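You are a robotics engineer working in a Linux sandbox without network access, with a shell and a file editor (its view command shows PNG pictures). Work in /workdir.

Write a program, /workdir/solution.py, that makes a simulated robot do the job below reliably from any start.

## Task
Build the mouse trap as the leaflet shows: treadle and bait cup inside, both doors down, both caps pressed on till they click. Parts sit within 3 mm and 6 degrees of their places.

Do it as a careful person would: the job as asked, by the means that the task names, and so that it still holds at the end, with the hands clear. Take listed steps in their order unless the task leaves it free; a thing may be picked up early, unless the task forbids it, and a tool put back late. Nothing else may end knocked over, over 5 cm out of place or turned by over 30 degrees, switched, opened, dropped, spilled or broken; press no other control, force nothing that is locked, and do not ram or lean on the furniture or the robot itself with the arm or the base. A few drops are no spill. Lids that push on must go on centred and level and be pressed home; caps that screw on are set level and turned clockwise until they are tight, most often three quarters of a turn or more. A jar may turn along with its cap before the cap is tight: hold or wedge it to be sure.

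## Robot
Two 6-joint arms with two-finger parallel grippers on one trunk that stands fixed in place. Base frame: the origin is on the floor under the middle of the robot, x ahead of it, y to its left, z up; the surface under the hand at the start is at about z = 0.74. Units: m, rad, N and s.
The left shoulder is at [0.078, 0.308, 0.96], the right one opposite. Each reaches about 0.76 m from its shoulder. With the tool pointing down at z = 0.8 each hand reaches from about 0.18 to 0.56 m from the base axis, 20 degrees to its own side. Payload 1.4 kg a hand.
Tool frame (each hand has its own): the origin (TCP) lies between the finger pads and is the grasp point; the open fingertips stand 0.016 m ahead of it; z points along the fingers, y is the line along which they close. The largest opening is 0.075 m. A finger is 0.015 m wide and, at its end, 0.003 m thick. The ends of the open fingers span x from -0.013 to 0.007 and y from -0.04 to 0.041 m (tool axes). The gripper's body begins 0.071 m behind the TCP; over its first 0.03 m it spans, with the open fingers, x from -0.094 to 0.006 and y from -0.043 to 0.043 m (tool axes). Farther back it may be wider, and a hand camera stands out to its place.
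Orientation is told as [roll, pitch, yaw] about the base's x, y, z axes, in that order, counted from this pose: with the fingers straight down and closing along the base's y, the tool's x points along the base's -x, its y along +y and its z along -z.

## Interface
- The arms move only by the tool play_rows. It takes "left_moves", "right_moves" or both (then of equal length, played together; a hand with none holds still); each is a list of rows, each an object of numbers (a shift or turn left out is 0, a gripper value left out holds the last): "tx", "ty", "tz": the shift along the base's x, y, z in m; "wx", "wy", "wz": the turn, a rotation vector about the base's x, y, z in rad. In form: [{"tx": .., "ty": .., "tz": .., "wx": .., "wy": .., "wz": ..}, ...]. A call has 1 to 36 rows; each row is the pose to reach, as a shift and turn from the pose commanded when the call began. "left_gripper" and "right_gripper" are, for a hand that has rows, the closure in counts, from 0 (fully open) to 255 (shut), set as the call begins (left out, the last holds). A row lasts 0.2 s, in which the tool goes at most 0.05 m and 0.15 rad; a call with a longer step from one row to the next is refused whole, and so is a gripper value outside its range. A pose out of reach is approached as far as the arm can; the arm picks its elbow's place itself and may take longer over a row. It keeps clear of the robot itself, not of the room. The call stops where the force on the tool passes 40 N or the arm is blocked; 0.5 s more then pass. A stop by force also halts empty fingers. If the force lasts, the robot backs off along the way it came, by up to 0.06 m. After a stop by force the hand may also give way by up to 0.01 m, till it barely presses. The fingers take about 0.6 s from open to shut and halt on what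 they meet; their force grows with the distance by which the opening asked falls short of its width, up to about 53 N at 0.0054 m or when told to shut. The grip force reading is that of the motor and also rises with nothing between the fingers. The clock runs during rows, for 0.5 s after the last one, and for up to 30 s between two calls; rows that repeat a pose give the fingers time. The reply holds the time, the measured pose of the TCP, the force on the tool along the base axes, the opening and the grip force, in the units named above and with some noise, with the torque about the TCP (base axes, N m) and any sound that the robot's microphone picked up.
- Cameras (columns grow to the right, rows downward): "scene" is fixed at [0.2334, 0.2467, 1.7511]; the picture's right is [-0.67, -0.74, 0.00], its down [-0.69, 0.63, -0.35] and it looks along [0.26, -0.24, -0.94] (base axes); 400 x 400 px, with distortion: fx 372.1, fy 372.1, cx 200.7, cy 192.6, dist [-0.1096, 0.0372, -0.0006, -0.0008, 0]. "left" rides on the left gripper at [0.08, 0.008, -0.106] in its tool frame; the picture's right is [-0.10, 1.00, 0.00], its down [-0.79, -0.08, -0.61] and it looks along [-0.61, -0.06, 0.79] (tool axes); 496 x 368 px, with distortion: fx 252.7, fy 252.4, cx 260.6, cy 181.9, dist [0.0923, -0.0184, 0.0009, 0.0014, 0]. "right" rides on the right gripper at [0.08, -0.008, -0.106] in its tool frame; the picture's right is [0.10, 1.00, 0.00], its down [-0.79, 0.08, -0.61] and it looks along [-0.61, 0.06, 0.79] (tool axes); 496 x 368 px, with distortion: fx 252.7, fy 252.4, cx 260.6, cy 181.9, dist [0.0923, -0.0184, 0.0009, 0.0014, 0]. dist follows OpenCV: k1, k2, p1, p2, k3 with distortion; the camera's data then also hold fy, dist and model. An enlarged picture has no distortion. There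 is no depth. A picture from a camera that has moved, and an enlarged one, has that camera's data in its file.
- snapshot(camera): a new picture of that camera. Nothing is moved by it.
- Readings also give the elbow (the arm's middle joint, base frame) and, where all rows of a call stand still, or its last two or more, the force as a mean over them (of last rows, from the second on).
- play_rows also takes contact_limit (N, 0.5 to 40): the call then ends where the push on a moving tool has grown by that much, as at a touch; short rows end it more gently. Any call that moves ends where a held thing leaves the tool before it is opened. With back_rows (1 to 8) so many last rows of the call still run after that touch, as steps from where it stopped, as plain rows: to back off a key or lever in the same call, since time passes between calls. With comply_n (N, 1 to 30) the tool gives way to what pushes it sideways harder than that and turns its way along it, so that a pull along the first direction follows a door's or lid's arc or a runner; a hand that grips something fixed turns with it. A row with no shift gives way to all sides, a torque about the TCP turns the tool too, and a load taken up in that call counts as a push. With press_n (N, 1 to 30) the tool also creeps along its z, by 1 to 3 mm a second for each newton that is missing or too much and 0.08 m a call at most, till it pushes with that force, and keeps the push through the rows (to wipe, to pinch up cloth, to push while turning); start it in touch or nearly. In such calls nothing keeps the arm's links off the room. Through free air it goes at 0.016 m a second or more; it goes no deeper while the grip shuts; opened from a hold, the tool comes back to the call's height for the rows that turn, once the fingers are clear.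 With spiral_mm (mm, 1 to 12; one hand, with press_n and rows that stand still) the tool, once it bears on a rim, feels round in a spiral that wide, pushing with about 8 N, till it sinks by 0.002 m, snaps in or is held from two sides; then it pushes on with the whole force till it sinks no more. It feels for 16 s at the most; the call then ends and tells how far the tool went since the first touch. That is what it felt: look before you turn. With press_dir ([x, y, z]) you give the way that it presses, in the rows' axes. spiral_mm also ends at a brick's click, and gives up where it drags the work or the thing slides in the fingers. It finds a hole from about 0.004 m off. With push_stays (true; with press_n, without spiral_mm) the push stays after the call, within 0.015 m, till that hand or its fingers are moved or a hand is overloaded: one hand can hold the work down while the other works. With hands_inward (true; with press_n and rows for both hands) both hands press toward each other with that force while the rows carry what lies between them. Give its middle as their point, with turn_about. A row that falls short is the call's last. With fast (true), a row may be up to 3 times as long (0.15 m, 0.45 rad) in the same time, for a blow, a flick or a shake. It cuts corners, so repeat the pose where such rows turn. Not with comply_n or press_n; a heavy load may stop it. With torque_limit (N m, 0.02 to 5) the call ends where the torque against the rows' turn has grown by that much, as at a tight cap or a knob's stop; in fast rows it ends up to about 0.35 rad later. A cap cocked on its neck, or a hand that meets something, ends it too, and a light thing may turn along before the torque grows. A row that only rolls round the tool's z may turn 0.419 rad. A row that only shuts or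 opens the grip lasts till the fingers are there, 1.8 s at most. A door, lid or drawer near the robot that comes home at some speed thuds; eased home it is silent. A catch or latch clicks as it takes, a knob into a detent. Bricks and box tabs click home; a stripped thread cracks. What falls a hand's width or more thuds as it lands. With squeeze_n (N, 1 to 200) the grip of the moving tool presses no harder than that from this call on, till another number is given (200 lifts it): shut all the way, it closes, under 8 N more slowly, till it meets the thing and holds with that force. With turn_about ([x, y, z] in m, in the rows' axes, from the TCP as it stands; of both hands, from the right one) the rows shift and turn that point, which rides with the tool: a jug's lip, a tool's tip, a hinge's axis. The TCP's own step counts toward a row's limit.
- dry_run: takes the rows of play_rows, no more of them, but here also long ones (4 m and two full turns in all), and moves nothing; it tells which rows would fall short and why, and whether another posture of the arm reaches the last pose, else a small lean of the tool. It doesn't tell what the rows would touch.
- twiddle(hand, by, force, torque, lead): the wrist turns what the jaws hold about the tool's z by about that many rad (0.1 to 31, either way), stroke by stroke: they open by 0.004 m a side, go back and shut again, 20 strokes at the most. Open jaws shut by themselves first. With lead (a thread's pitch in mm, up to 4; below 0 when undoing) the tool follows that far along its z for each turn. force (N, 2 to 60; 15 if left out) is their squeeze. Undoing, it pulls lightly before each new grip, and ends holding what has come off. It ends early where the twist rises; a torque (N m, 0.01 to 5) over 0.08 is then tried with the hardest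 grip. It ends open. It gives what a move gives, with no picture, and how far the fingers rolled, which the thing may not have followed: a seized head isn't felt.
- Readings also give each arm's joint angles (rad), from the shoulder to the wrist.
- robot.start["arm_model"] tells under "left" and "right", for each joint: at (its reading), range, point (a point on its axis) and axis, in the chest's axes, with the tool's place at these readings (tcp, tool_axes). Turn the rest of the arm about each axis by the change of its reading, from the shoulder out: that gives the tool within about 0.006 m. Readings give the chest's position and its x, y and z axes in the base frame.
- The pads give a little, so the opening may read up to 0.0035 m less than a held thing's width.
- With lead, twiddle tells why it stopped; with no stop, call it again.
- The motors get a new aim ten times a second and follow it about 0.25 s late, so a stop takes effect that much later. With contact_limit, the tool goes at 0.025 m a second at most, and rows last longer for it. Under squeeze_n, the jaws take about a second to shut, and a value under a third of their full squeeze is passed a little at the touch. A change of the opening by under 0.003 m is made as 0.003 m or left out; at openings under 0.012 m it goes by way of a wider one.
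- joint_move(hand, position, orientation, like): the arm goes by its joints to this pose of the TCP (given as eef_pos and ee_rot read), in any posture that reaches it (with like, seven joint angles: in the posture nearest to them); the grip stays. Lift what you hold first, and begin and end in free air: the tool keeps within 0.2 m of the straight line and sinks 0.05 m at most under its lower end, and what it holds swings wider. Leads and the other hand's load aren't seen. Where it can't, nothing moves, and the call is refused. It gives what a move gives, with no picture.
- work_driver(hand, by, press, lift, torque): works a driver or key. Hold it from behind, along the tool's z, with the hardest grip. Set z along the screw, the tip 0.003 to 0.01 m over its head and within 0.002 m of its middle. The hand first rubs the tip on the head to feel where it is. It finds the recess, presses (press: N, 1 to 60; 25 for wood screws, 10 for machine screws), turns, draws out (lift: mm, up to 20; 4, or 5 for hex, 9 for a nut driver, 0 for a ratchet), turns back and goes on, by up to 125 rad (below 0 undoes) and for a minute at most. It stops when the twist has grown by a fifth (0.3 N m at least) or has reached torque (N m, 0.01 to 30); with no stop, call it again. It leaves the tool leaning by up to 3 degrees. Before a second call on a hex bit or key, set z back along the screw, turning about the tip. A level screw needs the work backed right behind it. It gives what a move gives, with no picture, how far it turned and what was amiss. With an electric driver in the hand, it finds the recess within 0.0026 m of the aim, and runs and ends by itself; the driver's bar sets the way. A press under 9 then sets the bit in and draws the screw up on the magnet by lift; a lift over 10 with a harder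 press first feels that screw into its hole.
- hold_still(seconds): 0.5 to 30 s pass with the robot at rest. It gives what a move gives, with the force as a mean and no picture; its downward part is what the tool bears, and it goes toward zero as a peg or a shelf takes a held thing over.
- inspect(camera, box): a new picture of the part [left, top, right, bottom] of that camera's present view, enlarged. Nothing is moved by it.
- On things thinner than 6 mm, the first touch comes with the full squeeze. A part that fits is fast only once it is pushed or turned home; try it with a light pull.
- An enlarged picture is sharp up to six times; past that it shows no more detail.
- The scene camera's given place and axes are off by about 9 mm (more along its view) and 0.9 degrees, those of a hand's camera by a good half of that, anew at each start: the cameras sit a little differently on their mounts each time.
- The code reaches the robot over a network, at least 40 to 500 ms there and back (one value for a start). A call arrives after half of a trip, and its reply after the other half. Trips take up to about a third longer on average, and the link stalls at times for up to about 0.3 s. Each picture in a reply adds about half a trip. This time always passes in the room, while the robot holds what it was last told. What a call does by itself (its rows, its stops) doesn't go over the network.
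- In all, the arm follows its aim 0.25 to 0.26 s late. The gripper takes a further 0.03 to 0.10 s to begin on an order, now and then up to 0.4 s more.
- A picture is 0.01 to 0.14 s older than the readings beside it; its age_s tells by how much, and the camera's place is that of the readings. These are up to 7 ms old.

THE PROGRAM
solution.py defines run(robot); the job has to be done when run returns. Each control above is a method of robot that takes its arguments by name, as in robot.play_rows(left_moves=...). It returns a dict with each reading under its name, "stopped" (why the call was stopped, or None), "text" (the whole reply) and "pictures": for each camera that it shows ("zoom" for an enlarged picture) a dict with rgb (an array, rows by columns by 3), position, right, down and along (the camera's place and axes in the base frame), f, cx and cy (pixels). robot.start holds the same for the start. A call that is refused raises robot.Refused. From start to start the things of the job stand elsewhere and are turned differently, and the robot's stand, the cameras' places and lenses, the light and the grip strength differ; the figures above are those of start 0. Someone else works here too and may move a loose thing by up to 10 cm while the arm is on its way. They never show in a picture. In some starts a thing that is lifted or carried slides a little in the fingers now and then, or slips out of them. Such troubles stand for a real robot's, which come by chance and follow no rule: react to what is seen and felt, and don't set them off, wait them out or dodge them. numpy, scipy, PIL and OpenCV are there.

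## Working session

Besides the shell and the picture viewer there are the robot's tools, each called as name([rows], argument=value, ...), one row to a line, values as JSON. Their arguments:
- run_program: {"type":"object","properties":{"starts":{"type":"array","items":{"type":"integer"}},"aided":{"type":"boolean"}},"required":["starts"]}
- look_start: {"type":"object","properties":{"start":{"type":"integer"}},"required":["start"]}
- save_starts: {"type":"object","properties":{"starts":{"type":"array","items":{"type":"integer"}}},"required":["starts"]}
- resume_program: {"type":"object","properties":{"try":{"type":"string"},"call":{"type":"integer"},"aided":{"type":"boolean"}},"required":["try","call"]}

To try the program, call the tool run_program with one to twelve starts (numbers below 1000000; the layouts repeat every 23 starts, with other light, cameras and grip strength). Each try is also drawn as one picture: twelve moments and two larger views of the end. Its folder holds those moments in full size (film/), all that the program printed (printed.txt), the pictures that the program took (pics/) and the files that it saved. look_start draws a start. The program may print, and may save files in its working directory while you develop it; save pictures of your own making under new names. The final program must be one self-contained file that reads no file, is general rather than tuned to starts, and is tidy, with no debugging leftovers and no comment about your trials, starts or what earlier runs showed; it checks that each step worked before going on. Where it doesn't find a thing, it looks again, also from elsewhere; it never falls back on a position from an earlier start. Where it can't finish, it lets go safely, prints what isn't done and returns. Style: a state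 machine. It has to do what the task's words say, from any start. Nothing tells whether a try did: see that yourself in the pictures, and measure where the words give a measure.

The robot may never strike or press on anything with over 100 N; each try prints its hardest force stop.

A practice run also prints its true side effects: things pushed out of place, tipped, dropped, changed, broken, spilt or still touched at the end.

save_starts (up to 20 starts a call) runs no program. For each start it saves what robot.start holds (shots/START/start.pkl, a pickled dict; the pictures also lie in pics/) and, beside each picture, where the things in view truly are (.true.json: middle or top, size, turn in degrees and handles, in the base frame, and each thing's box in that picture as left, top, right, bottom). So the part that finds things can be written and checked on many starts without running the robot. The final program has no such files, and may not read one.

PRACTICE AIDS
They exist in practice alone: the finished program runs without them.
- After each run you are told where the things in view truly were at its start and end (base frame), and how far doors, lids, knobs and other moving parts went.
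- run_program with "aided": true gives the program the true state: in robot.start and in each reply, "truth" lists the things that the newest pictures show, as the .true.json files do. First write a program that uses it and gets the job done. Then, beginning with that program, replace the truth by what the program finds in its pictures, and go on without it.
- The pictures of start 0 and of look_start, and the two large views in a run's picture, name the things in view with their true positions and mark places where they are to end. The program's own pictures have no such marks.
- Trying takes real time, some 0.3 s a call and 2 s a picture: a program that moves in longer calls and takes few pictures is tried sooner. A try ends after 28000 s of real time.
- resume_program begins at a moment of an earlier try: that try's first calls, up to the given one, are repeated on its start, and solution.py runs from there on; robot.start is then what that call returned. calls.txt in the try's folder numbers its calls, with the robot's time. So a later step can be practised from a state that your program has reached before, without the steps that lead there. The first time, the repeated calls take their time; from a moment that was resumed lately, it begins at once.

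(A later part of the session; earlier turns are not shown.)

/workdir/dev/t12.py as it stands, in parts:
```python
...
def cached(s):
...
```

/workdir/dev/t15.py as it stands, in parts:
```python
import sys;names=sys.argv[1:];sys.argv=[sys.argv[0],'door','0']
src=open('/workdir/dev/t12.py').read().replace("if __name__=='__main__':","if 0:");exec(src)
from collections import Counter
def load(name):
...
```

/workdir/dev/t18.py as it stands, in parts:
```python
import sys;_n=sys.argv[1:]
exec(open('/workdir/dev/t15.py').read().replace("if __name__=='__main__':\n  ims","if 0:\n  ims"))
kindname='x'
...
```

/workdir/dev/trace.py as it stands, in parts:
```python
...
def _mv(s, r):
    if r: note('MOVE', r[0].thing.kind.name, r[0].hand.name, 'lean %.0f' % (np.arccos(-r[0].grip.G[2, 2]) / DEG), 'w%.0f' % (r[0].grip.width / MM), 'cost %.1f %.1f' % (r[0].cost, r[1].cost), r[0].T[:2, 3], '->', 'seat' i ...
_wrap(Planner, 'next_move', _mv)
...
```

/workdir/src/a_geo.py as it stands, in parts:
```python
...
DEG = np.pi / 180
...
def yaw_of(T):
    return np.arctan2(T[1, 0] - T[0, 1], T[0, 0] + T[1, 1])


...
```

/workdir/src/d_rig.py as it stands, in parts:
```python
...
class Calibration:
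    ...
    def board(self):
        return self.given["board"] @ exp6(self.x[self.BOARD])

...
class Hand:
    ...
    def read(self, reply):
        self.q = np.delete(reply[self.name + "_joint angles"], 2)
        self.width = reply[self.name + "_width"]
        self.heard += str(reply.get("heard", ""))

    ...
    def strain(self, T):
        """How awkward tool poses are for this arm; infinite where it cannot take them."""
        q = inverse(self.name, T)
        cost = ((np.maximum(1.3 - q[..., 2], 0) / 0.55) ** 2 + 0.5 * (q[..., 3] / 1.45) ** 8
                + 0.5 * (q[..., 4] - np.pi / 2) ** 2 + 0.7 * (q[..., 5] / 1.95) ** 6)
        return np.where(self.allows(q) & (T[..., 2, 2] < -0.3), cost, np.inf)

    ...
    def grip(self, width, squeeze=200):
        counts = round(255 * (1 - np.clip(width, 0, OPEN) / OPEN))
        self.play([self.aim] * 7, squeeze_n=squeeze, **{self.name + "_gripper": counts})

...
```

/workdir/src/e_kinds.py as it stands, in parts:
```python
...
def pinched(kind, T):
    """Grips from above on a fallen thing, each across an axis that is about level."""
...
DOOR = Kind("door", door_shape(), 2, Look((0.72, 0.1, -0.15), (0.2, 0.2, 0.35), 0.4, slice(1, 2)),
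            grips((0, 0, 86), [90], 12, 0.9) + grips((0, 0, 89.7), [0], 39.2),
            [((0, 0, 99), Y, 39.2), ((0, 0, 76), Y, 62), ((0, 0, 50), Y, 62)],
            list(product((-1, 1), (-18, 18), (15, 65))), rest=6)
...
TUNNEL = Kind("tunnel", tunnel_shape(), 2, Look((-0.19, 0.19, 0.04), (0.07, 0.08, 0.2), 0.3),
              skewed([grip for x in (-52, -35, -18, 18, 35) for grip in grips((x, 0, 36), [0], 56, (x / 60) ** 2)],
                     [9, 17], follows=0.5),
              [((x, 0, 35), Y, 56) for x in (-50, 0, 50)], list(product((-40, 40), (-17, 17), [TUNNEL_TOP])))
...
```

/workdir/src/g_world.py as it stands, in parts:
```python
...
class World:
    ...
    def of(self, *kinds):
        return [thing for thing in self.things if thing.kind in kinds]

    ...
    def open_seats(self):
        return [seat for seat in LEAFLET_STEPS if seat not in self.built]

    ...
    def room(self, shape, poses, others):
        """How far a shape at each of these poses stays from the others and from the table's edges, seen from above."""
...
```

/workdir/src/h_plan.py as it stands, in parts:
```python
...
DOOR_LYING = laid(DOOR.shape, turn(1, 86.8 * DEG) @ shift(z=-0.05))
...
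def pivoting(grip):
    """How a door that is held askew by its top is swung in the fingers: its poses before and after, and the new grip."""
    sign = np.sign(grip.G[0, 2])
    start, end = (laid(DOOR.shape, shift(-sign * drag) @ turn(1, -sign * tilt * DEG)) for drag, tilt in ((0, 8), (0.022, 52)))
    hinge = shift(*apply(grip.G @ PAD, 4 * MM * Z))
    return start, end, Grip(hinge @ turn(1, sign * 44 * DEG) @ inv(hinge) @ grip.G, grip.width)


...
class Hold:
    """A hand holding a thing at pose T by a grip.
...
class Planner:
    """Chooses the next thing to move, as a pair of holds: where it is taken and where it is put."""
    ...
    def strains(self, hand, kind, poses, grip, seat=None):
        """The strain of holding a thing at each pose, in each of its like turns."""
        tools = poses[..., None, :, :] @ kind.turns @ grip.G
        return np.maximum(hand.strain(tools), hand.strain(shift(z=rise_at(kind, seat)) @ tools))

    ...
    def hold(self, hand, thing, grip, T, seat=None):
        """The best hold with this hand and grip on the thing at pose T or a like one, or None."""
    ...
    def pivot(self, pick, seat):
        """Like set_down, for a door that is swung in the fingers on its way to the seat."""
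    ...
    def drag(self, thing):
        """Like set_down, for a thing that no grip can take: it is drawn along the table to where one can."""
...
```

```bash
cd /workdir/dev; cat > t19.py <<'E'
import sys;_n=sys.argv[1:]
exec(open('/workdir/dev/t15.py').read().replace("if __name__=='__main__':\n  ims","if 0:\n  ims"))
W,hands,P,cal=load('door_4_3');th=W.of(DOOR)[0];seat=W.open_seats()[0];print(len(W.open_seats()),(W.board.T@seat.T)[:3,3],yaw_of(W.board.T)/DEG)
for h,g in product(hands,filter(pivots,pinched(DOOR,DOOR_LYING))):
    st,en,g2=pivoting(g);on=P.hold(h,th,g2,W.board.T@seat.T,seat)
    spots=P.spots(np.arange(0,360,15)*DEG);room=W.room(th.shape,spots@en,[o for o in W.things if o is not th])
    c=h.strain(spots@st@g.G)+h.strain(spots@en@g2.G)
    lean=lambda T:round(np.arctan2(-T[2,0],-T[2,2])/DEG)
    print(h.name,'lying',lean(DOOR_LYING@g.G),'start',lean(st@g.G),'end',lean(en@g2.G),'seat',lean(g2.G),on and round(on.cost,1),np.isfinite(P.strains(h,DOOR,W.board.T@seat.T,g2,seat)),'spots',np.isfinite(c).sum(),(np.isfinite(c)&(room>0.025)).sum(),P.pivot(Hold(h,th,g,DOOR_LYING,None,0,0,[],[],None),seat)[0])
kindname='tunnel';W,hands,P,cal=cached(18);th=W.of(TUNNEL)[0]
_tr=Planner.tracks
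def tr(s,pick):
    cells=[]
    for c,w in _tr(s,pick): cells.append(c);yield c,w
    t=pick.T@pick.grip.G
    print('  track',pick.hand.name,'lean %.0f'%(np.arccos(-t[2,2])/DEG),'cam',t[:2,0].round(1),pick.grip.G[:2,3].round(3),len(cells),cells and (np.min(cells,0),np.max(cells,0)))
Planner.tracks=tr
print(P.drag(th))
E
python t19.py | cut -c1-170 | head -50
```

```text
4 [ 0.4442 -0.0306  0.754 ] 84.0
left lying -36 start 59 end 59 seat 7 None [False False] spots 3265 1591 inf
left lying -31 start 64 end 64 seat 12 None [False False] spots 3229 1521 inf
left lying -24 start 71 end 71 seat 19 None [False False] spots 3009 1336 inf
left lying 24 start -71 end -71 seat -19 None [False False] spots 490 237 inf
left lying 36 start -59 end -59 seat -7 None [False False] spots 819 422 inf
left lying 43 start -52 end -52 seat 0 None [False False] spots 957 498 inf
left lying 49 start -46 end -46 seat 6 None [False False] spots 1085 588 inf
right lying -36 start 59 end 59 seat 7 None [False False] spots 3816 769 inf
right lying -31 start 64 end 64 seat 12 None [False False] spots 3776 802 inf
right lying -24 start 71 end 71 seat 19 0.8 [ True False] spots 3511 807 inf
right lying 24 start -71 end -71 seat -19 None [False False] spots 532 59 inf
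right lying 36 start -59 end -59 seat -7 None [False False] spots 908 119 inf
right lying 43 start -52 end -52 seat 0 None [False False] spots 1069 147 inf
right lying 49 start -46 end -46 seat 6 None [False False] spots 1200 169 inf
  track right lean 66 cam [ 0.3 -0.9] [-0.036  0.031] 4 (array([0, 1]), array([0, 4]))
  track right lean 66 cam [-0.4  0.9] [-0.048  0.029] 6 (array([0, 1]), array([0, 6]))
  track left lean 66 cam [-0.4 -0.9] [0.052 0.025] 1 (array([ 1, -1]), array([ 1, -1]))
  track right lean 55 cam [ 0.3 -1. ] [-0.036  0.029] 2 (array([0, 1]), array([0, 2]))
  track right lean 66 cam [-0.4  0.9] [0.032 0.029] 2 (array([ 1, -2]), array([ 2, -1]))
  track right lean 66 cam [-0.  1.] [-0.044  0.032] 5 (array([0, 1]), array([0, 5]))
  track left lean 66 cam [0.6 0.8] [0.047 0.03 ] 1 (array([ 1, -1]), array([ 1, -1]))
  track right lean 55 cam [-0.  1.] [-0.044  0.029] 3 (array([0, 1]), array([0, 3]))
  track right lean 66 cam [ 0.6 -0.8] [0.039 0.032] 2 (array([ 1, -2]), array([ 2, -1]))
  track right lean 55 cam [-0.4  0.9] [-0.048  0.027] 2 (array([0, 1]), array([0, 2]))
  track right lean 66 cam [ 0.6 -0.8] [-0.041  0.032] 6 (array([0, 1]), array([0, 6]))
  track right lean 55 cam [-0.4  0.7] [-0.041  0.027] 0 []
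  track left lean 66 cam [0.3 0.9] [0.042 0.032] 0 []
  track right lean 55 cam [ 0.6 -0.8] [-0.04  0.03] 3 (array([0, 1]), array([0, 3]))
  track right lean 66 cam [ 0.3 -0.9] [0.044 0.031] 2 (array([ 1, -2]), array([ 2, -1]))
  track right lean 55 cam [ 0.1 -0.8] [-0.042  0.027] 0 []
  track right lean 55 cam [-0.1 -0.8] [-0.039  0.027] 0 []
  track left lean 66 cam [-0. -1.] [0.049 0.029] 1 (array([ 1, -1]), array([ 1, -1]))
  track left lean 55 cam [0.6 0.8] [0.045 0.029] 0 []
  track right lean 66 cam [-0.  1.] [0.036 0.032] 3 (array([ 1, -3]), array([ 3, -1]))
  track left lean 55 cam [-0.4 -0.9] [0.051 0.024] 0 []
  track right lean 55 cam [ 0.6 -0.8] [0.04 0.03] 1 (array([ 1, -1]), array([ 1, -1]))
  track right lean 55 cam [-0.4  0.9] [0.032 0.027] 0 []
  track right lean 66 cam [-0.  1.] [-0.044 -0.002] 7 (array([-7,  1]), array([-1,  7]))
  track right lean 66 cam [ 0.3 -0.9] [-0.036 -0.003] 7 (array([-7,  1]), array([-1,  7]))
  track left lean 55 cam [-0. -1.] [0.048 0.027] 0 []
  track right lean 66 cam [-0. -1.] [-0.031  0.029] 0 []
  track right lean 55 cam [-0.  1.] [0.036 0.029] 1 (array([ 1, -1]), array([ 1, -1]))
  track left lean 66 cam [0.6 0.8] [ 0.047 -0.004] 1 (array([ 0, -1]), array([ 0, -1]))
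  track left lean 66 cam [0.8 0.5] [0.051 0.027] 0 []
  track right lean 66 cam [0.3 0.9] [-0.038  0.032] 3 (array([0, 1]), array([0, 3]))
  track right lean 66 cam [ 0.8 -0.5] [0.034 0.031] 1 (array([ 1, -1]), array([ 1, -1]))
  track left lean 66 cam [-0.4 -0.9] [ 0.052 -0.009] 0 []
  track left lean 66 cam [-0.7 -0.7] [0.054 0.021] 0 []
  track left lean 66 cam [-0. -1.] [ 0.049 -0.005] 0 []
```

```bash
cd /workdir; ls; wc -l src/*.py; cat dev/build.sh; ls dev
```

```text
dev
pics
runs
shots
solution.py
src
start0
   176 src/a_geo.py
   325 src/b_shape.py
   267 src/c_vis.py
   256 src/d_rig.py
   185 src/e_kinds.py
   271 src/f_find.py
   169 src/g_world.py
   450 src/h_plan.py
   220 src/i_eyes.py
   561 src/j_job.py
  2880 total
#!/bin/bash
# build.sh final | dev | <experiment file>
cd /workdir
case "$1" in
 final) cat src/*.py > solution.py;;
 dev) cat src/*.py dev/hook.py dev/trace.py > solution.py;;
 drop) (cat src/*.py dev/hook.py dev/trace.py dev/inject.py; echo "_KINDS='$2'.split(','); _COUNT=$3; _SALT=${4:-0}; _STATES='${5:-carry,set_down}'.split(','); _CHANCE=0.6") > solution.py;;
 *) cat src/*.py "$1" dev/hook.py > solution.py;;
esac
python -c "import ast;ast.parse(open('solution.py').read())" && wc -l solution.py
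a.txt
b.txt
build.sh
cal.pkl
cl.py
col.py
dbg.py
ed.py
ev.sh
fr.py
hook.py
inject.py
lay.png
lay.py
lib.py
mos.py
n.sh
o.png
o2.png
old
ov.py
p.py
p1.py
pm.py
prep.py
rp.py
sh.py
st.py
sv
t1.py
t10.py
t11.py
t12.py
t13.py
t14.py
t15.py
t16.py
t17.py
t18.py
t19.py
t2.py
t3.py
t4.py
t5.py
t6.py
t7.py
t8.py
t9.py
trace.py
w.sh
wl.py
x1.py
x2.py
x3.py
x4.py
x5.py
x_drag.py
x_look.py
x_pivot.py
xh.py
```

```bash
cd /workdir; cat src/h_plan.py
```

```text
# ---------------------------------------------------------------- planning

DETOUR = 2.5
DRAG_STEP, DRAG_CELLS = 0.02, 20
DOOR_LYING = laid(DOOR.shape, turn(1, 86.8 * DEG) @ shift(z=-0.05))


def way_up(hand, tool, rise, height, slant):
    """Joint angles from a tool pose up by height, or None.

    Above rise the hand backs off by that share of its lean, and it may be drawn in to stay in reach.
    """
    inward, way = unit((arm_base(hand.name) - tool[:3, 3]) * [1, 1, 0]), []
    back = -slant * tool[:3, 2] * [1, 1, 0] / max(-tool[2, 2], 0.6)
    for dz in np.r_[np.linspace(0, rise, int(rise / 0.025) + 2), np.linspace(rise, height, 5)[1:]]:
        pulls = np.arange(0, 0.1 if dz > rise else 0.001, 0.005)
        q = inverse(hand.name, np.array([shift(*(pull * inward + (dz - rise) * (dz > rise) * back + dz * Z)) @ tool
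                                         for pull in pulls]))
        if not hand.allows(q).any():
            return None
        way.append(q[np.argmax(hand.allows(q))])
    return way


def rise_at(kind, seat=None):
    """How far a thing has to go straight up to be well clear of where it stands."""
    return seat.gate + 0.02 if seat else 0.04 if kind is DOOR else 0.025


def let_go(pick):
    """The attitude nearest to upright in which this grip can put a fallen thing on the table, with its tilt.

    If it cannot turn the thing, that is the attitude in which it was taken.
    """
    G, shape = pick.grip.G, pick.thing.shape
    axis = G[:3, 1] * np.sign(G[:3, 1] @ np.cross(Z, G[:3, 2]))
    for degrees in 0, 12, 24, 36, 50, 90, 105:
        attitude = laid(shape, exp6(np.r_[0, 0, 0, degrees * DEG * axis]))
        if (attitude @ G)[2, 2] < -0.3 and clears_table(gripper_shape(pick.grip.width + 20 * MM), attitude @ G):
            return degrees, attitude
    return 130, laid(shape, pose(pick.T[:3, :3]))


def pivoting(grip):
    """How a door that is held askew by its top is swung in the fingers: its poses before and after, and the new grip."""
    sign = np.sign(grip.G[0, 2])
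    start, end = (laid(DOOR.shape, shift(-sign * drag) @ turn(1, -sign * tilt * DEG)) for drag, tilt in ((0, 8), (0.022, 52)))
    hinge = shift(*apply(grip.G @ PAD, 4 * MM * Z))
    return start, end, Grip(hinge @ turn(1, sign * 44 * DEG) @ inv(hinge) @ grip.G, grip.width)


def pivots(grip):
    return grip.G[2, 3] > 0.088 and abs(grip.G[1, 1]) > 0.95 and -0.85 < grip.G[2, 2] < -0.42


class Hold:
    """A hand holding a thing at pose T by a grip.

    opening is that of the fingers before or after. way leads up from there, straight for the first rise, and
    blockers are in it. Fingers that are hooked under the thing first have to go back to the tool pose clear.
    Where a door is swung in the fingers, swung is the hold that this leads to and onward the one in its seat.
    Where the thing is dragged here, track lists the shifts on its way.
    """

    def __init__(self, hand, thing, grip, T, seat, opening, rise, way, blockers, clear):
        self.hand, self.thing, self.grip, self.T, self.seat, self.clear = hand, thing, grip, T, seat, clear
        self.opening, self.rise, self.way, self.upper, self.blockers = opening, rise, way, way[-4:], blockers
        self.cost = grip.cost + DETOUR * len(blockers)
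        self.local = self.swung = self.onward = self.track = None


class Planner:
    """Chooses the next thing to move, as a pair of holds: where it is taken and where it is put."""

    def __init__(self, world, hands):
        self.world, self.hands = world, hands
        self.failed, self.board_moves = [], 0

    def strains(self, hand, kind, poses, grip, seat=None):
        """The strain of holding a thing at each pose, in each of its like turns."""
        tools = poses[..., None, :, :] @ kind.turns @ grip.G
        return np.maximum(hand.strain(tools), hand.strain(shift(z=rise_at(kind, seat)) @ tools))

    def hidden(self, hold):
        """The share of the held thing that the hand's camera does not see, just above its place."""
        thing, T = hold.thing, shift(z=hold.seat.gate - 0.004 if hold.seat else 0.004) @ hold.T
        points = apply(T, thing.shape.points[::len(thing.shape.points) // 20 + 1])
        camera, lens = T @ hold.grip.G @ hold.hand.mount(), hold.hand.lens
        eye, hidden = camera[:3, 3], ~lens.shows(lens.pixels(apply(inv(camera), points)), 10)
        for other in self.world.things:
            if other is not thing and other.kind is not RACK and np.linalg.norm(other.T[:2, 3] - T[:2, 3]) < 0.2:
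                hidden |= other.shape.hides(apply(inv(other.T), eye), apply(inv(other.T), points))
        return hidden.mean()

    def hold_at(self, hand, thing, grip, T, seat):
        """The hold on the thing at just this pose; None if it is out of reach or something fixed is in the way."""
        world, kind, tool, rise = self.world, thing.kind, T @ grip.G, rise_at(thing.kind, seat)
        if seat and not hand.sees_foot(grip):
            return None
        least, clear = snug(thing.shape, grip, tuple(T[2, :3].round(2))), None
        if least > OPEN - 7 * MM and T[2, 2] > 0.9 and grip not in kind.grips:
            least, clear, rise = snug(thing.shape, grip, tuple(-grip.G[:3, 2])), shift(z=-0.03), rise + 0.03
        if least > OPEN - 7 * MM:
            return None
        if not seat and not kind.stands(T) and lowest(thing.shape, T) > TABLE_Z + 0.008:
            rise += 0.06 if kind in (DOOR, TUNNEL) else 0.02
        opening = np.clip(least + (19 if kind.stands(T) else 10) * MM, 13 * MM, OPEN) if grip.width else 0
        gripper, movable = gripper_shape(opening), set(world.of(*PARTS)) - set(world.of(DOOR))
        bodies = [(gripper, np.eye(4))] + [(gripper, clear)] * (clear is not None)
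        height = max(rise + 0.01, SAFE_Z - min(lowest(gripper, tool), lowest(thing.shape, T)))
        swung_to, margin = tool @ inv(grip.after.G), 0 if kind.stands(T) else -MM
        found, other = [], next(name for name in SIDE if name != hand.name)
        for slant in (0.7, 0, 1.3):
            way = way_up(hand, tool, rise, height, slant)
            if way is None or not arms_apart(hand.name, np.array(way), other, world.parking(other)):
                continue
            hit = {one for q in way for one in world.in_way(hand.name, q, bodies, [thing], margin)}
            hit |= {one for one in world.things if grip.after is not grip and one is not thing
                    and not apart(thing.shape, swung_to, one.shape, one.T, 2 * MM)}
            if hit <= movable:
                blockers = [one for one in world.things if one in hit]
                found.append(Hold(hand, thing, grip, T, seat, opening, rise, way, blockers, clear))
                found[-1].local = inv(world.board.T) @ T
                if not hit:
                    break
        return min(found, key=lambda hold: hold.cost, default=None)

    def hold(self, hand, thing, grip, T, seat=None):
        """The best hold with this hand and grip on the thing at pose T or a like one, or None."""
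        strains, best = self.strains(hand, thing.kind, T, grip, seat), None
        for k in np.argsort(strains)[:12]:
            if strains[k] + grip.cost >= (best.cost - 0.1 if best else np.inf):
                break
            hold = self.hold_at(hand, thing, grip, T @ thing.kind.turns[k], seat)
            if hold:
                gaps = [gap(one.T @ one.grip.G, hold.T @ grip.G) for one in self.failed if one.hand is hand]
                hold.cost += strains[k] + 3 * self.hidden(hold) + 1.5 * sum(d < 0.02 and a < 0.15 for d, a in gaps)
                best = hold if not best or hold.cost < best.cost else best
        return best

    def holds(self, thing, T, seat=None, slack=2.2, more=()):
        """The holds on the thing at pose T, by its own grips or more, that are within slack of the best, best first."""
        tries = [(self.strains(hand, thing.kind, T, grip, seat).min() + grip.cost, hand, grip)
                 for hand in self.hands for grip in dict.fromkeys([*thing.kind.grips, *more])
                 if not seat or grip.after is grip]
        found, best = [], np.inf
        for least, hand, grip in sorted(tries, key=lambda one: one[0]):
            if least >= best + slack:
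                break
            hold = self.hold(hand, thing, grip, T, seat)
            if hold:
                found, best = found + [hold], min(best, hold.cost)
        return sorted(found, key=lambda hold: hold.cost)

    def viewpoints(self, hand, points, count, other):
        """Postures in which the hand's camera sees the points above the fingers, near by and unlike each other."""
        q = np.random.default_rng(0).uniform((-0.8, -0.6, 0.9, -0.3, 1.0, -1.6), (1.5, 1.2, 2.6, 1.4, 2.15, 1.6), (40000, 6))
        tools = forward(hand.name, q)
        cameras = tools @ hand.mount()
        C = (points - cameras[:, None, :3, 3]) @ cameras[:, :3, :3]
        uv = hand.lens.pixels(C)
        good = (hand.lens.shows(uv, 25).all(1) & (uv[..., 1].mean(1) < hand.lens.centre[1] - 25)
                & (tools[:, 2, 3] > SAFE_Z + 0.08) & (tools[:, 2, 2] < -0.6))
        q, distance, novelty = q[good], np.linalg.norm(C[good].mean(1), axis=1), np.full(good.sum(), 1.5)
        while count and np.isfinite(novelty).any():
            k = np.argmax(novelty - 3 * distance)
            novelty[k] = -np.inf
            if (not self.world.in_way(hand.name, q[k], BARE_HAND, margin=0.05)
                    and self.world.route(hand, hand.joints(), q[k], other) is not None):
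                yield q[k]
                count, novelty = count - 1, np.minimum(novelty, np.linalg.norm((q - q[k]) * [1.5, 1, 1, 1, 1.5, 0.6], axis=1))

    def spots(self, yaws):
        """Poses on the floor under all of the table."""
        x, y, yaw = np.meshgrid(np.arange(0.2, 0.72, 0.025), np.arange(-0.6, 0.6, 0.025), yaws)
        poses = turn(2, yaw.ravel())
        poses[:, :2, 3] = np.c_[x.ravel(), y.ravel()]
        return poses[np.minimum(*self.world.table.inside(poses[:, :3, 3])) > 0.04]

    def set_down(self, picks, onward=(), reserved=(), attitude=None):
        """The best of the picks with a hold on a free spot from which one of the onward holds can follow.

        The thing is let go as it rests, or in the given attitude, from which it tips to rest. A door rests lying.
        """
        thing, best = picks[0].thing, (np.inf, None, None)
        kind, world, picks, onward = thing.kind, self.world, picks[:8], (onward or picks)[:8]
        rest = DOOR_LYING if kind is DOOR else shift(z=kind.rest)
        folds = kind.folds if attitude is None and kind is not DOOR else 1
        spots = self.spots(np.arange(0, 360 / folds, 30) * DEG)
        room = world.room(kind.shape, spots @ rest, [one for one in world.things + list(reserved) if one is not thing])
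        spots, room = spots[room > 0.025], room[room > 0.025]
        crowd = 12 * np.maximum(0.11 - room, 0) + 1.5 * np.linalg.norm(spots[:, :2, 3] - thing.T[:2, 3], axis=1)
        puts, rests = spots @ (rest if attitude is None else attitude), spots @ rest
        there, on = (np.array([hold.cost + self.strains(hold.hand, kind, poses, hold.grip.after).min(1)
                               + hold.grip.after.cost for hold in holds]) for holds, poses in ((picks, puts), (onward, rests)))
        estimates = crowd + there.min(0) + on.min(0)
        for n in np.argsort(estimates)[:200]:
            if estimates[n] >= best[0] - 0.2:
                break
            pick, last = picks[np.argmin(there[:, n])], onward[np.argmin(on[:, n])]
            place = self.hold(pick.hand, thing, pick.grip.after, puts[n])
            again = place and not place.blockers and self.hold(last.hand, thing, last.grip.after, rests[n])
            if again:
                best = min(best, (crowd[n] + pick.cost + place.cost + again.cost + last.cost, pick, place),
                           key=lambda option: option[0])
        return best

    def stand_up(self, picks, onward=(), reserved=()):
        """Like set_down, for a fallen thing: it is turned as far upright as one grip allows."""
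        options = [(np.inf, None, None)]
        for (degrees, attitude), pick in sorted(zip(map(let_go, picks), picks), key=lambda one: one[0][0] / 8 + one[1].cost):
            if sum(bool(option[1]) for option in options) < 2:
                cost, pick, place = self.set_down([pick], onward, reserved, attitude)
                options.append((cost + degrees / 8, pick, place))
        return min(options, key=lambda option: option[0])

    def pivot(self, pick, seat):
        """Like set_down, for a door that is swung in the fingers on its way to the seat."""
        hand, thing, world = pick.hand, pick.thing, self.world
        start, end, grip = pivoting(pick.grip)
        onward = self.hold(hand, thing, grip, world.board.T @ seat.T, seat)
        spots = self.spots(np.arange(0, 360, 15) * DEG)
        room = world.room(thing.shape, spots @ end, [one for one in world.things if one is not thing])
        costs = (hand.strain(spots @ start @ pick.grip.G) + hand.strain(spots @ end @ grip.G) + 12 * np.maximum(0.11 - room, 0)
                 + 1.5 * np.linalg.norm(spots[:, :2, 3] - thing.T[:2, 3], axis=1) + np.where(room > 0.025, 0, np.inf))
        for n in np.argsort(costs)[:150 if onward else 0]:
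            swung = np.isfinite(costs[n]) and self.hold_at(hand, thing, grip, spots[n] @ end, None)
            place = swung and not swung.blockers and self.hold_at(hand, thing, pick.grip, spots[n] @ start, None)
            if place and not place.blockers:
                place.swung, place.onward = swung, onward
                return pick.cost + costs[n] + onward.cost, pick, place
        return np.inf, None, None

    def door_detours(self, picks, seat):
        """Moves for a door that cannot go straight to the seat: it is swung in the fingers, or first laid down for that."""
        thing, onward = picks[0].thing, []
        swings = (self.pivot(pick, seat) for pick in picks if pivots(pick.grip))
        options = list(islice((option for option in swings if option[1]), 2))
        if options:
            return options
        for hand, grip in product(self.hands, filter(pivots, pinched(DOOR, DOOR_LYING))):
            again = Hold(hand, thing, grip, DOOR_LYING, None, 0, 0, [], [], None)
            if place := self.pivot(again, seat)[2]:
                again.cost += place.onward.cost
                onward.append(again)
        picks = [pick for pick in picks if abs(pick.grip.G[1, 1]) > 0.9 and (DOOR_LYING @ pick.grip.G)[2, 2] ** 2 > 0.4]
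        if not picks or not onward:
            return []
        cost, pick, place = self.set_down(picks, sorted(onward, key=lambda hold: hold.cost))
        return [(cost + DETOUR, pick, place)]

    def tracks(self, pick):
        """Yields the cells of a grid to which this hold can drag its thing, the nearest first, each with the way there."""
        world, hand, thing, tool = self.world, pick.hand, pick.thing, pick.T @ pick.grip.G
        tip = min(apply(tool, np.vstack(gripper_shape(0).corners[:8])), key=lambda corner: corner[2])
        steps = [step for step in sorted(product((-1, 0, 1), repeat=2), key=np.linalg.norm)[1:] if thing.fallen() or (
            np.abs(apply(inv(pick.T), tip + np.r_[unit(step), 0] * (tip[2] - TABLE_Z))[:2]) < thing.shape.high[:2]).all()]
        bodies, other = [(gripper_shape(0), np.eye(4))], next(name for name in SIDE if name != hand.name)
        parked, ways, queue = world.parking(other), {(0, 0): []}, deque([(0, 0)])
        while queue:
            last = queue.popleft()
            for cell in ((last[0] + dx, last[1] + dy) for dx, dy in steps):
                if cell not in ways and np.abs(cell).max() <= DRAG_CELLS:
                    moved = shift(*np.multiply(cell, DRAG_STEP))
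                    ways[cell], q, T = ways[last] + [moved], inverse(hand.name, moved @ tool), moved @ pick.T
                    margin = min(2 * len(ways[cell]) - 3, 5) * MM
                    if (hand.allows(q) and np.min(world.table.inside(apply(T, thing.shape.hull))) > 2 * margin
                            and all(apart(thing.shape, T, one.shape, one.T, margin) for one in world.things if one is not thing)
                            and not world.in_way(hand.name, q, bodies, [thing], -MM) and arms_apart(hand.name, q, other, parked)):
                        queue.append(cell)
                        yield cell, ways[cell]

    def drag(self, thing):
        """Like set_down, for a thing that no grip can take: it is drawn along the table to where one can."""
        kind, span = thing.kind, range(-DRAG_CELLS, DRAG_CELLS + 1)
        poses = np.array([shift(x * DRAG_STEP, y * DRAG_STEP) for x in span for y in span]) @ thing.T
        takers = [(hand, grip) for hand in self.hands for grip in (pinched(kind, thing.T) if thing.fallen() else kind.grips)
                  if grip.cost < 1]
        ease = np.array([self.strains(hand, kind, poses, grip).min(1) + grip.cost for hand, grip in takers])
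        roomy = self.world.room(kind.shape, poses, [one for one in self.world.things if one is not thing]) > 0.015

        @lru_cache(maxsize=None)
        def takeable(n):
            holds = (self.hold(takers[k][0], thing, takers[k][1], poses[n]) for k in np.argsort(ease[:, n])[:6] if ease[k, n] < 1.5)
            return roomy[n] and any(hold and not hold.blockers and hold.cost < 2 for hold in holds)

        tries = sorted(((hand.strain(thing.T @ grip.G) + grip.cost, hand, grip) for grip in touches(kind, thing.T)
                        for hand in self.hands), key=lambda one: one[0])
        picks = (self.hold(hand, thing, grip, thing.T) for cost, hand, grip in tries if np.isfinite(cost))
        for pick in islice((pick for pick in picks if pick and not pick.blockers and gap(pick.T, thing.T)[1] < 1), 120):
            for (x, y), track in self.tracks(pick):
                n = span.index(x) * len(span) + span.index(y)
                if len(track) > 1 and takeable(n) and (place := self.hold_at(pick.hand, thing, pick.grip, poses[n], None)):
                    place.track = track
                    return pick.cost + 2 * DETOUR, pick, place
        return np.inf, None, None

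    def cleared(self, pick, place, depth=2):
        """The move itself, or the one that first takes a loose thing out of its way."""
        for hold in (pick, place):
            if hold.blockers:
                space = Thing(Kind("hand", gripper_shape(hold.opening)), hold.T @ hold.grip.G)
                return self.aside(hold.blockers[0], [space], depth)
        return pick, place

    def aside(self, thing, reserved, depth=2):
        """A move that takes a part to a free spot, clear of the reserved things, or None."""
        picks = self.picks(thing) if depth else []
        if not picks:
            return None
        if thing.fallen():
            seat = next(seat for seat in self.world.open_seats() if seat.kind is thing.kind)
            _, pick, place = self.stand_up(picks, self.holds(thing, self.world.board.T @ seat.T, seat), reserved)
        else:
            _, pick, place = self.set_down(picks, (), reserved)
        return pick and self.cleared(pick, place, depth - 1)

    def picks(self, thing):
        """The holds on a thing where it is. A door cannot be stood down to be taken anew, so all of its holds count."""
        return self.holds(thing, thing.T, None, np.inf if thing.kind is DOOR or thing.fallen() else 2.2,
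                          pinched(thing.kind, thing.T) if thing.fallen() else ())

    def options(self, thing, picks, seat):
        """Moves that bring a part to the seat, or nearer to it, each as cost, pick and place."""
        kind, T = thing.kind, self.world.board.T @ seat.T
        if not picks:
            return []
        if thing.fallen() and kind is not DOOR:
            places = self.holds(thing, T, seat)
            return [self.stand_up(picks, places)] if places else []
        taken = [pick.grip for pick in picks if thing.fallen() and pick.grip.G[2, 2] < -0.85]
        places = self.holds(thing, T, seat, np.inf if kind is DOOR else 2.2, taken)
        options = [(pick.cost + place.cost, pick, place) for pick in picks for place in places
                   if pick.hand is place.hand and pick.grip.after is place.grip]
        if kind is DOOR:
            return options or self.door_detours(picks, seat)
        if places and all(option[0] > DETOUR + 0.5 for option in options):
            cost, pick, place = self.set_down(picks, places)
            options.append((cost + DETOUR, pick, place))
        return options

    def part_move(self):
        """The next move for the present step of the leaflet, or None.

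        Of two like parts, one that has fallen or lies on the board goes first, and neither is left without a way.
        """
        kind, table = self.world.open_seats()[0].kind, {}
        seats = [seat for seat in self.world.open_seats() if seat.kind is kind]
        for thing in self.world.of(kind):
            picks = self.picks(thing)
            moves = {seat: [option for option in self.options(thing, picks, seat) if option[1]] for seat in seats}
            if not any(moves.values()) and kind.tops and not thing.stand and (drag := self.drag(thing))[1]:
                moves = {seat: [drag] for seat in seats}
            table.update({(thing, seat): moves[seat] for seat in seats})
        options = []
        for (thing, seat), moves in table.items():
            later = [move[0] for (other, place), rest in table.items() if other is not thing and place is not seat for move in rest]
            later = 0.9 * min(later + [20]) - 100 * self.world.on_board(thing) - 3 * thing.fallen()
            options += [(cost + later, pick, place) for cost, pick, place in moves]
        moves = (self.cleared(pick, place) for _, pick, place in sorted(options, key=lambda option: option[0])[:4])
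        return next(filter(None, moves), None)

    def reroute(self, pick, seat):
        """Where a thing can go from the fingers as it now sits in them: into the seat, if given, or onto the table."""
        hand, thing, held = pick.hand, pick.thing, copy(pick)
        held.grip = Grip(inv(hand.hold), pick.grip.width)
        T = seat and self.world.board.T @ seat.T
        if seat and thing.kind is DOOR and pivots(held.grip) and (place := self.pivot(held, seat)[2]):
            return place
        place = seat and self.hold(hand, thing, held.grip, T, seat)
        if place and not place.blockers and (thing.kind is not TUNNEL or abs(held.grip.G[2, 1]) < 0.06):
            return place
        if thing.kind is DOOR:
            return self.hold(hand, thing, held.grip, pick.T) or self.set_down([held])[2]
        return self.stand_up([held], self.holds(thing, T, seat) if seat else [pick])[2]

    def board_costs(self, poses):
        """An estimate of how awkward the rest of the work is with the board at each of these poses."""
        total = np.zeros(len(poses))
        for kind in GUIDE, TUNNEL, DOOR, HANDLE:
            things = self.world.of(kind)
            if not things:
                continue
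            if kind is DOOR:
                picks = min(filter(None, map(self.picks, things)), key=len, default=[])
                ways = [(pick.cost, pick.hand, pick.grip) for pick in picks
                        if pick.grip.cost < 1.15 and pick.hand.sees_foot(pick.grip)]
            else:
                starts = np.array([thing.T for thing in things])
                ways = [(min(self.strains(hand, kind, starts, grip).min(1).mean() + grip.cost, DETOUR + 1), hand, grip)
                        for hand in self.hands for grip in kind.grips if grip.after is grip and grip.cost < 1.15]
            for seat in self.world.open_seats():
                if seat.kind is kind:
                    total += np.min([np.full(len(poses), 12.0)] + [
                        cost + 1.5 * (self.strains(hand, kind, poses @ seat.T, grip, seat).min(1) + grip.cost)
                        for cost, hand, grip in ways], axis=0)
        return total

    def board_move(self, worth):
        """A move that brings the board to a place that is better by more than worth, or makes room there."""
        world, board = self.world, self.world.board
        now = self.board_costs(board.T[None])[0] - worth
        if now < 0 or self.board_moves > 2:
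            return None
        spots = self.spots(yaw_of(board.T) + np.arange(-90, 91, 15) * DEG) @ shift(z=BOARD.rest)
        spots = spots[np.hypot(spots[:, 0, 3], spots[:, 1, 3]) < 0.58]
        spots = spots[world.room(board.shape, spots, world.of(FRAME, RACK, LEAFLET)) > 0.02]
        costs = (self.board_costs(spots) + 3 * np.linalg.norm(spots[:, :2, 3] - board.T[:2, 3], axis=1)
                 + np.array([abs(yaw_of(inv(board.T) @ T)) for T in spots]))
        spots, costs, loose = spots[costs < now], costs[costs < now], world.of(*PARTS)
        room = np.array([world.room(board.shape, spots, [thing]) for thing in loose])
        costs += np.where(room < 0.014, DETOUR, 15 * np.maximum(0.035 - room, 0)).sum(0)
        picks = self.holds(board, board.T, None, 1.2) if (costs < now).any() else []
        for n in np.argsort(costs)[:40 if picks else 0]:
            if costs[n] >= now:
                break
            usable = [(pick.cost + self.strains(pick.hand, BOARD, spots[n], pick.grip)[0], pick)
                      for pick in picks]
            for cost, pick in sorted(usable, key=lambda option: option[0])[:3]:
                place = self.hold(pick.hand, board, pick.grip, spots[n])
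                if place:
                    crowding = [thing for thing, distance in zip(loose, room[:, n]) if distance < 0.014]
                    move = self.aside(crowding[0], [Thing(BOARD, spots[n])]) if crowding else self.cleared(pick, place)
                    if move:
                        return move
        return None

    def early_move(self):
        """A move that takes a later part aside which lies on the board, or which the trap would keep the hands from."""
        world, trap = self.world, Thing(TRAP, self.world.board.T)
        later = [thing for thing in world.of(GUIDE, CUP, TUNNEL, HANDLE, CAP)
                 if thing.kind is not world.open_seats()[0].kind and gap(thing.T, trap.T)[0] < 0.25]
        world.things.append(trap)
        awkward = [thing for thing in later
                   if world.on_board(thing) or thing.kind not in (GUIDE, CUP) and not self.picks(thing)]
        world.things.remove(trap)
        return next(filter(None, (self.aside(thing, [trap]) for thing in awkward)), None)

    def room_move(self):
        """A move that takes a loose part away from the neighbourhood of one that is shut in."""
        world, kind = self.world, self.world.open_seats()[0].kind
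        moves = (self.aside(other, [Thing(TRAP, flat(*thing.T[:2, 3], TABLE_Z, yaw)) for yaw in (0, 1, 2)])
                 for thing in world.of(kind) for other in world.near(thing.T) if other.kind not in (kind, DOOR))
        return next(filter(None, moves), None)

    def next_move(self):
        first = not self.world.built and not any(map(self.world.on_board, self.world.of(*PARTS))) and self.board_move(DETOUR)
        return first or self.early_move() or self.part_move() or self.board_move(0.5) or self.room_move()
```

```bash
cd /workdir; cat src/e_kinds.py
```

```text
# ---------------------------------------------------------------- the things of the job

LEANS = (-36, -15, 0, 12, 24, 36, 46, 54, 62)
HALF_TURN = turn(2, np.pi)


class Grip:
    """A way to hold a spot of that width. G is the tool's pose in the thing's frame; cost tells how awkward it is.

    after is the grip that it becomes when the closing fingers turn the thing into line with them.
    """

    def __init__(self, G, width, cost=0.0, after=None):
        self.G, self.width, self.cost, self.after = G, width, cost, after or self


def grips(point, yaws, width, cost=0.0, leans=LEANS):
    """Grips from above. point is (x, y, height of the fingertips); lengths in mm, angles in degrees."""
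    found = []
    for yaw in yaws:
        for lean in leans:
            G = tool_pose(np.array(point) * MM, yaw * DEG, lean * DEG) @ inv(PAD)
            tips = apply(G, gripper_shape(0).corners[0])[:, 2].min()
            found.append(Grip(shift(z=point[2] * MM - tips) @ G, width * MM, cost + ((lean - 8) / 40) ** 2))
    return found


def skewed(straight, tilts=(), twists=(), follows=1.0):
    """These grips and, for more reach, the same tilted sideways or twisted about the upright by so many degrees.

    The closing fingers take the thing along by all of a twist, and by the share follows of a tilt.
    """
    found = list(straight)
    for grip in straight:
        frame = flat(*(grip.G @ PAD)[:3, 3], np.arctan2(-grip.G[0, 1], grip.G[1, 1]))
        for (axis, angle), sign in product([(0, tilt) for tilt in tilts] + [(2, twist) for twist in twists], (-1, 1)):
            G, left = (frame @ turn(axis, share * sign * angle * DEG) @ inv(frame) @ grip.G for share in (1, 1 - follows))
            after = grip if axis or follows == 1 else Grip(left, grip.width + 3 * MM) if follows else None
            found.append(Grip(G, grip.width, grip.cost + 0.8 + angle / 30, after))
    return found


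def pinched(kind, T):
    """Grips from above on a fallen thing, each across an axis that is about level."""
    up, found = T[2, :3], []
    for point, axis, width in kind.pinches:
        axis = unit(np.cross(Z, up)) if kind.round and axis is Y and abs(up[2]) < 0.97 else axis
        for y in (axis, -axis) if abs(axis @ up) < 0.6 else ():
            x = unit(np.cross(y, up))
            for lean in (-36, -31, -24, -12, 5, 24, 36, 43, 49):
                G = pose(np.c_[x, y, np.cross(x, y)], np.array(point) * MM) @ tool_pose((0, 0, 0), 0, lean * DEG) @ inv(PAD)
                sunk = max(TABLE_Z + 1.5 * MM - lowest(gripper_shape((width + 20) * MM, False), T @ G), 0)
                if sunk < 8 * MM:
                    found.append(Grip(shift(*sunk * up) @ G, width * MM, 80 * sunk + 2 * (axis @ up) ** 2))
    return found


def touches(kind, T):
    """Grips of no width: the shut fingertips, set on top of a thing to drag it."""
    found, fingers = [], np.vstack(gripper_shape(0).corners[:8])
    for top in (apply(T, np.array(top) * MM) for top in kind.tops):
        if kind.shape.distance(apply(inv(T), [top + 4 * MM * Z]))[0] > 2.5 * MM:
            for yaw, lean, roll in product(range(-120, 121, 20), (0, 20, 40, 55, 66), (-85, -45, 0, 45, 85)):
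                tool = tool_pose((0, 0, 0), yaw * DEG, lean * DEG) @ turn(2, roll * DEG)
                tip = min(apply(tool, fingers), key=lambda corner: corner[2])
                if (lean or not roll) and lean - abs(roll) / 3 < 42:
                    found.append(Grip(inv(T) @ shift(*(top - tip)) @ tool, 0, lean / 60 + abs(roll) / 150))
    return found


@lru_cache(maxsize=None)
def snug(shape, grip, way):
    """The least opening at which the gripper comes off a thing that it holds by this grip, going that way."""
    poses = [shift(*np.multiply(way, distance)) @ grip.G for distance in (0, 0.007, 0.016)]
    for opening in np.arange(grip.width + 2 * MM, OPEN, 3 * MM) if grip.width else [0]:
        if all(apart(gripper_shape(opening), G, shape, np.eye(4), -0.5 * MM) for G in poses):
            return opening - 2 * MM
    return np.inf


class Look:
    """Redness, blueness and lightness against the table's, their spread, and the solids that have this colour.

    A highlight takes the colour up to the share gloss of the way to white.
    """

    def __init__(self, colour, spread, gloss=0.0, solids=slice(None)):
        self.colour, self.spread, self.gloss, self.solids = np.float32(colour), np.float32(spread), gloss, solids


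class Kind:
    """A sort of thing. It is the same folds times in a turn, and its origin rests that many mm above the table.

    holds are its grips when it stands. pinches, each a point, an axis and a width in mm, serve when it has fallen.
    tops are flat spots by which it can be dragged.
    """

    def __init__(self, name, shape, folds=1, look=None, holds=(), pinches=(), tops=(), rest=0.0, squeeze=200, berth=4.0):
        self.name, self.shape, self.folds, self.look = name, shape, folds, look
        self.grips, self.pinches, self.tops = holds, pinches, tops
        self.rest, self.squeeze, self.berth = TABLE_Z + rest * MM, squeeze, berth * MM
        self.turns, self.round = turn(2, np.arange(folds) * 2 * np.pi / folds), folds > 2
        self.patch = shape.corners[look.solids] if look else None

    def stands(self, T):
        return T[2, 2] > 0.985 and abs(T[2, 3] - self.rest) < 5 * MM

    def levelled(self, T):
        return flat(*T[:2, 3], self.rest, yaw_of(T))

    def at_rest(self, T):
        """A measured pose without the errors that the table rules out."""
        if self.stands(T):
            return self.levelled(T)
        return laid(self.shape, T) if lowest(self.shape, T) < TABLE_Z + 3 * MM else T

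    def like(self, T, other):
        """Pose T in the like turn that is nearest to another pose."""
        return min(T @ self.turns, key=lambda turned: gap(turned, other)[1])


FRAME = Kind("robot's frame", frame_shape(), berth=11)
RACK = Kind("door rack", rack_shape())
LEAFLET = Kind("leaflet", leaflet_shape(), 1, Look((-0.2, 0.22, 0.6), (0.06, 0.1, 0.25), 0, slice(1)), berth=15)
BOARD = Kind("board", board_shape(), 1, Look((-0.08, -0.03, 0.44), (0.06, 0.09, 0.15), 0.5, slice(1)),
             [grip for y in (-POST_Y, POST_Y) for grip in grips((0, y, 42), range(0, 360, 30), 6, 0, (5, 30, 50))],
             rest=BOARD_TOP, berth=2.5)
DOOR = Kind("door", door_shape(), 2, Look((0.72, 0.1, -0.15), (0.2, 0.2, 0.35), 0.4, slice(1, 2)),
            grips((0, 0, 86), [90], 12, 0.9) + grips((0, 0, 89.7), [0], 39.2),
            [((0, 0, 99), Y, 39.2), ((0, 0, 76), Y, 62), ((0, 0, 50), Y, 62)],
            list(product((-1, 1), (-18, 18), (15, 65))), rest=6)
GUIDE = Kind("guide", guide_shape(), 2, Look((-0.8, -0.13, -0.5), (0.13, 0.15, 0.3), 0.8),
             skewed(grips((0, 0, 57), [90], 16) + grips((0, -22, 57), [90], 16, 0.5, LEANS[-3:]), [12], [25, 40]),
             [((0, -31.3, 40), Y, 10.2), ((0, 31.3, 40), Y, 10.2), ((0, 0, 68), X, 16)],
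             list(product((-8, 8), (-22, 22), [68])))
TREADLE = Kind("treadle", treadle_shape(), 1, Look((-0.09, -0.7, 0.3), (0.1, 0.22, 0.3), 0.4, slice(2)),
               skewed(grips((1, 0, 10), [0, 180], 4) + grips((1, 0, 17), [0, 180], 4, 0.3, LEANS[-3:]), [], [25])
               + grips((1, 0, 10), [90, 270], 22, 0.3) + grips((1, 0, 17), [90, 270], 22, 0.6, LEANS[-3:]),
               [((0, 0, 4.7), X, 52), ((0, 0, 4.7), Y, 38)])
CUP = Kind("cup", cup_shape(), 24, Look((-0.5, 0.7, -0.4), (0.16, 0.18, 0.35), 0.4),
           grips((0, 0, 10), [0], 24), [((0, 0, 14), Y, 24), ((0, 0, 12), Z, 24)], squeeze=20)
TUNNEL = Kind("tunnel", tunnel_shape(), 2, Look((-0.19, 0.19, 0.04), (0.07, 0.08, 0.2), 0.3),
              skewed([grip for x in (-52, -35, -18, 18, 35) for grip in grips((x, 0, 36), [0], 56, (x / 60) ** 2)],
                     [9, 17], follows=0.5),
              [((x, 0, 35), Y, 56) for x in (-50, 0, 50)], list(product((-40, 40), (-17, 17), [TUNNEL_TOP])))
HANDLE = Kind("handle", handle_shape(), 2, Look((-0.25, 0.26, 0.25), (0.07, 0.09, 0.25), 1, slice(1)),
              skewed(grips((0, 0, 21), [90], 12.9), [20, 35, 50], [25], follows=0) + grips((0, 0, 13), [0], 47.9, 0.6),
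              [((0, 0, 22), Y, 47.9), ((0, 0, 32), Z, 12.9)])
CAP = Kind("cap", cap_shape(), 24, Look((-0.17, 0.19, -0.8), (0.08, 0.1, 0.3), 0.3),
           grips((0, 0, 2.5), [0], 15), [((0, 0, 11), Y, 15), ((0, 0, 8), Z, 16)])
PARTS = DOOR, GUIDE, TREADLE, CUP, TUNNEL, HANDLE, CAP


class Seat:
    """A part's place on the board, in mm. The part is lined up gate mm above it, just clear of what it meets."""

    def __init__(self, kind, place, gate):
        self.kind, self.T, self.gate = kind, shift(*np.array(place) * MM), gate * MM

    def takes(self, local):
        """Whether a part at this pose on the board sits in the seat."""
        middle = shift(*self.kind.shape.points.mean(0))
        distance, angle = gap(local @ middle, self.kind.like(self.T, local) @ middle)
        return distance < 3 * MM and (np.arccos(min(local[2, 2], 1)) if self.kind.round else angle) < 5 * DEG


LEAFLET_STEPS = ([Seat(TREADLE, (FORK_X - AXLE_X, 0, 0), 12.5), Seat(CUP, (RING_X, 0, 0), 10.5)]
                 + [Seat(GUIDE, (x, 0, 0), 14.5) for x in (-GUIDE_X, GUIDE_X)]
                 + [Seat(TUNNEL, (0, 0, 0), GUIDE_TOP + 3.5)]
                 + [Seat(DOOR, (x, 0, 0), GUIDE_TOP + 3.5) for x in (-GUIDE_X, GUIDE_X)]
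                 + [Seat(HANDLE, (0, 0, TUNNEL_TOP), POST_TOP - TUNNEL_TOP + 3.5)]
                 + [Seat(CAP, (0, y, TUNNEL_TOP + PLATE_TOP), 13.5) for y in (-POST_Y, POST_Y)])
TRAP = Kind("trap", joined([(BOARD.shape, np.eye(4))] + [(seat.kind.shape, seat.T) for seat in LEAFLET_STEPS]), berth=8)


class Thing:
    """A thing at world pose T. stand is the rack that holds it, and quality tells how well it last fitted."""

    def __init__(self, kind, T):
        self.kind, self.shape, self.T, self.stand, self.quality = kind, kind.shape, T, None, 0.0

    def fallen(self):
        return self.T[2, 2] < 0.87
```

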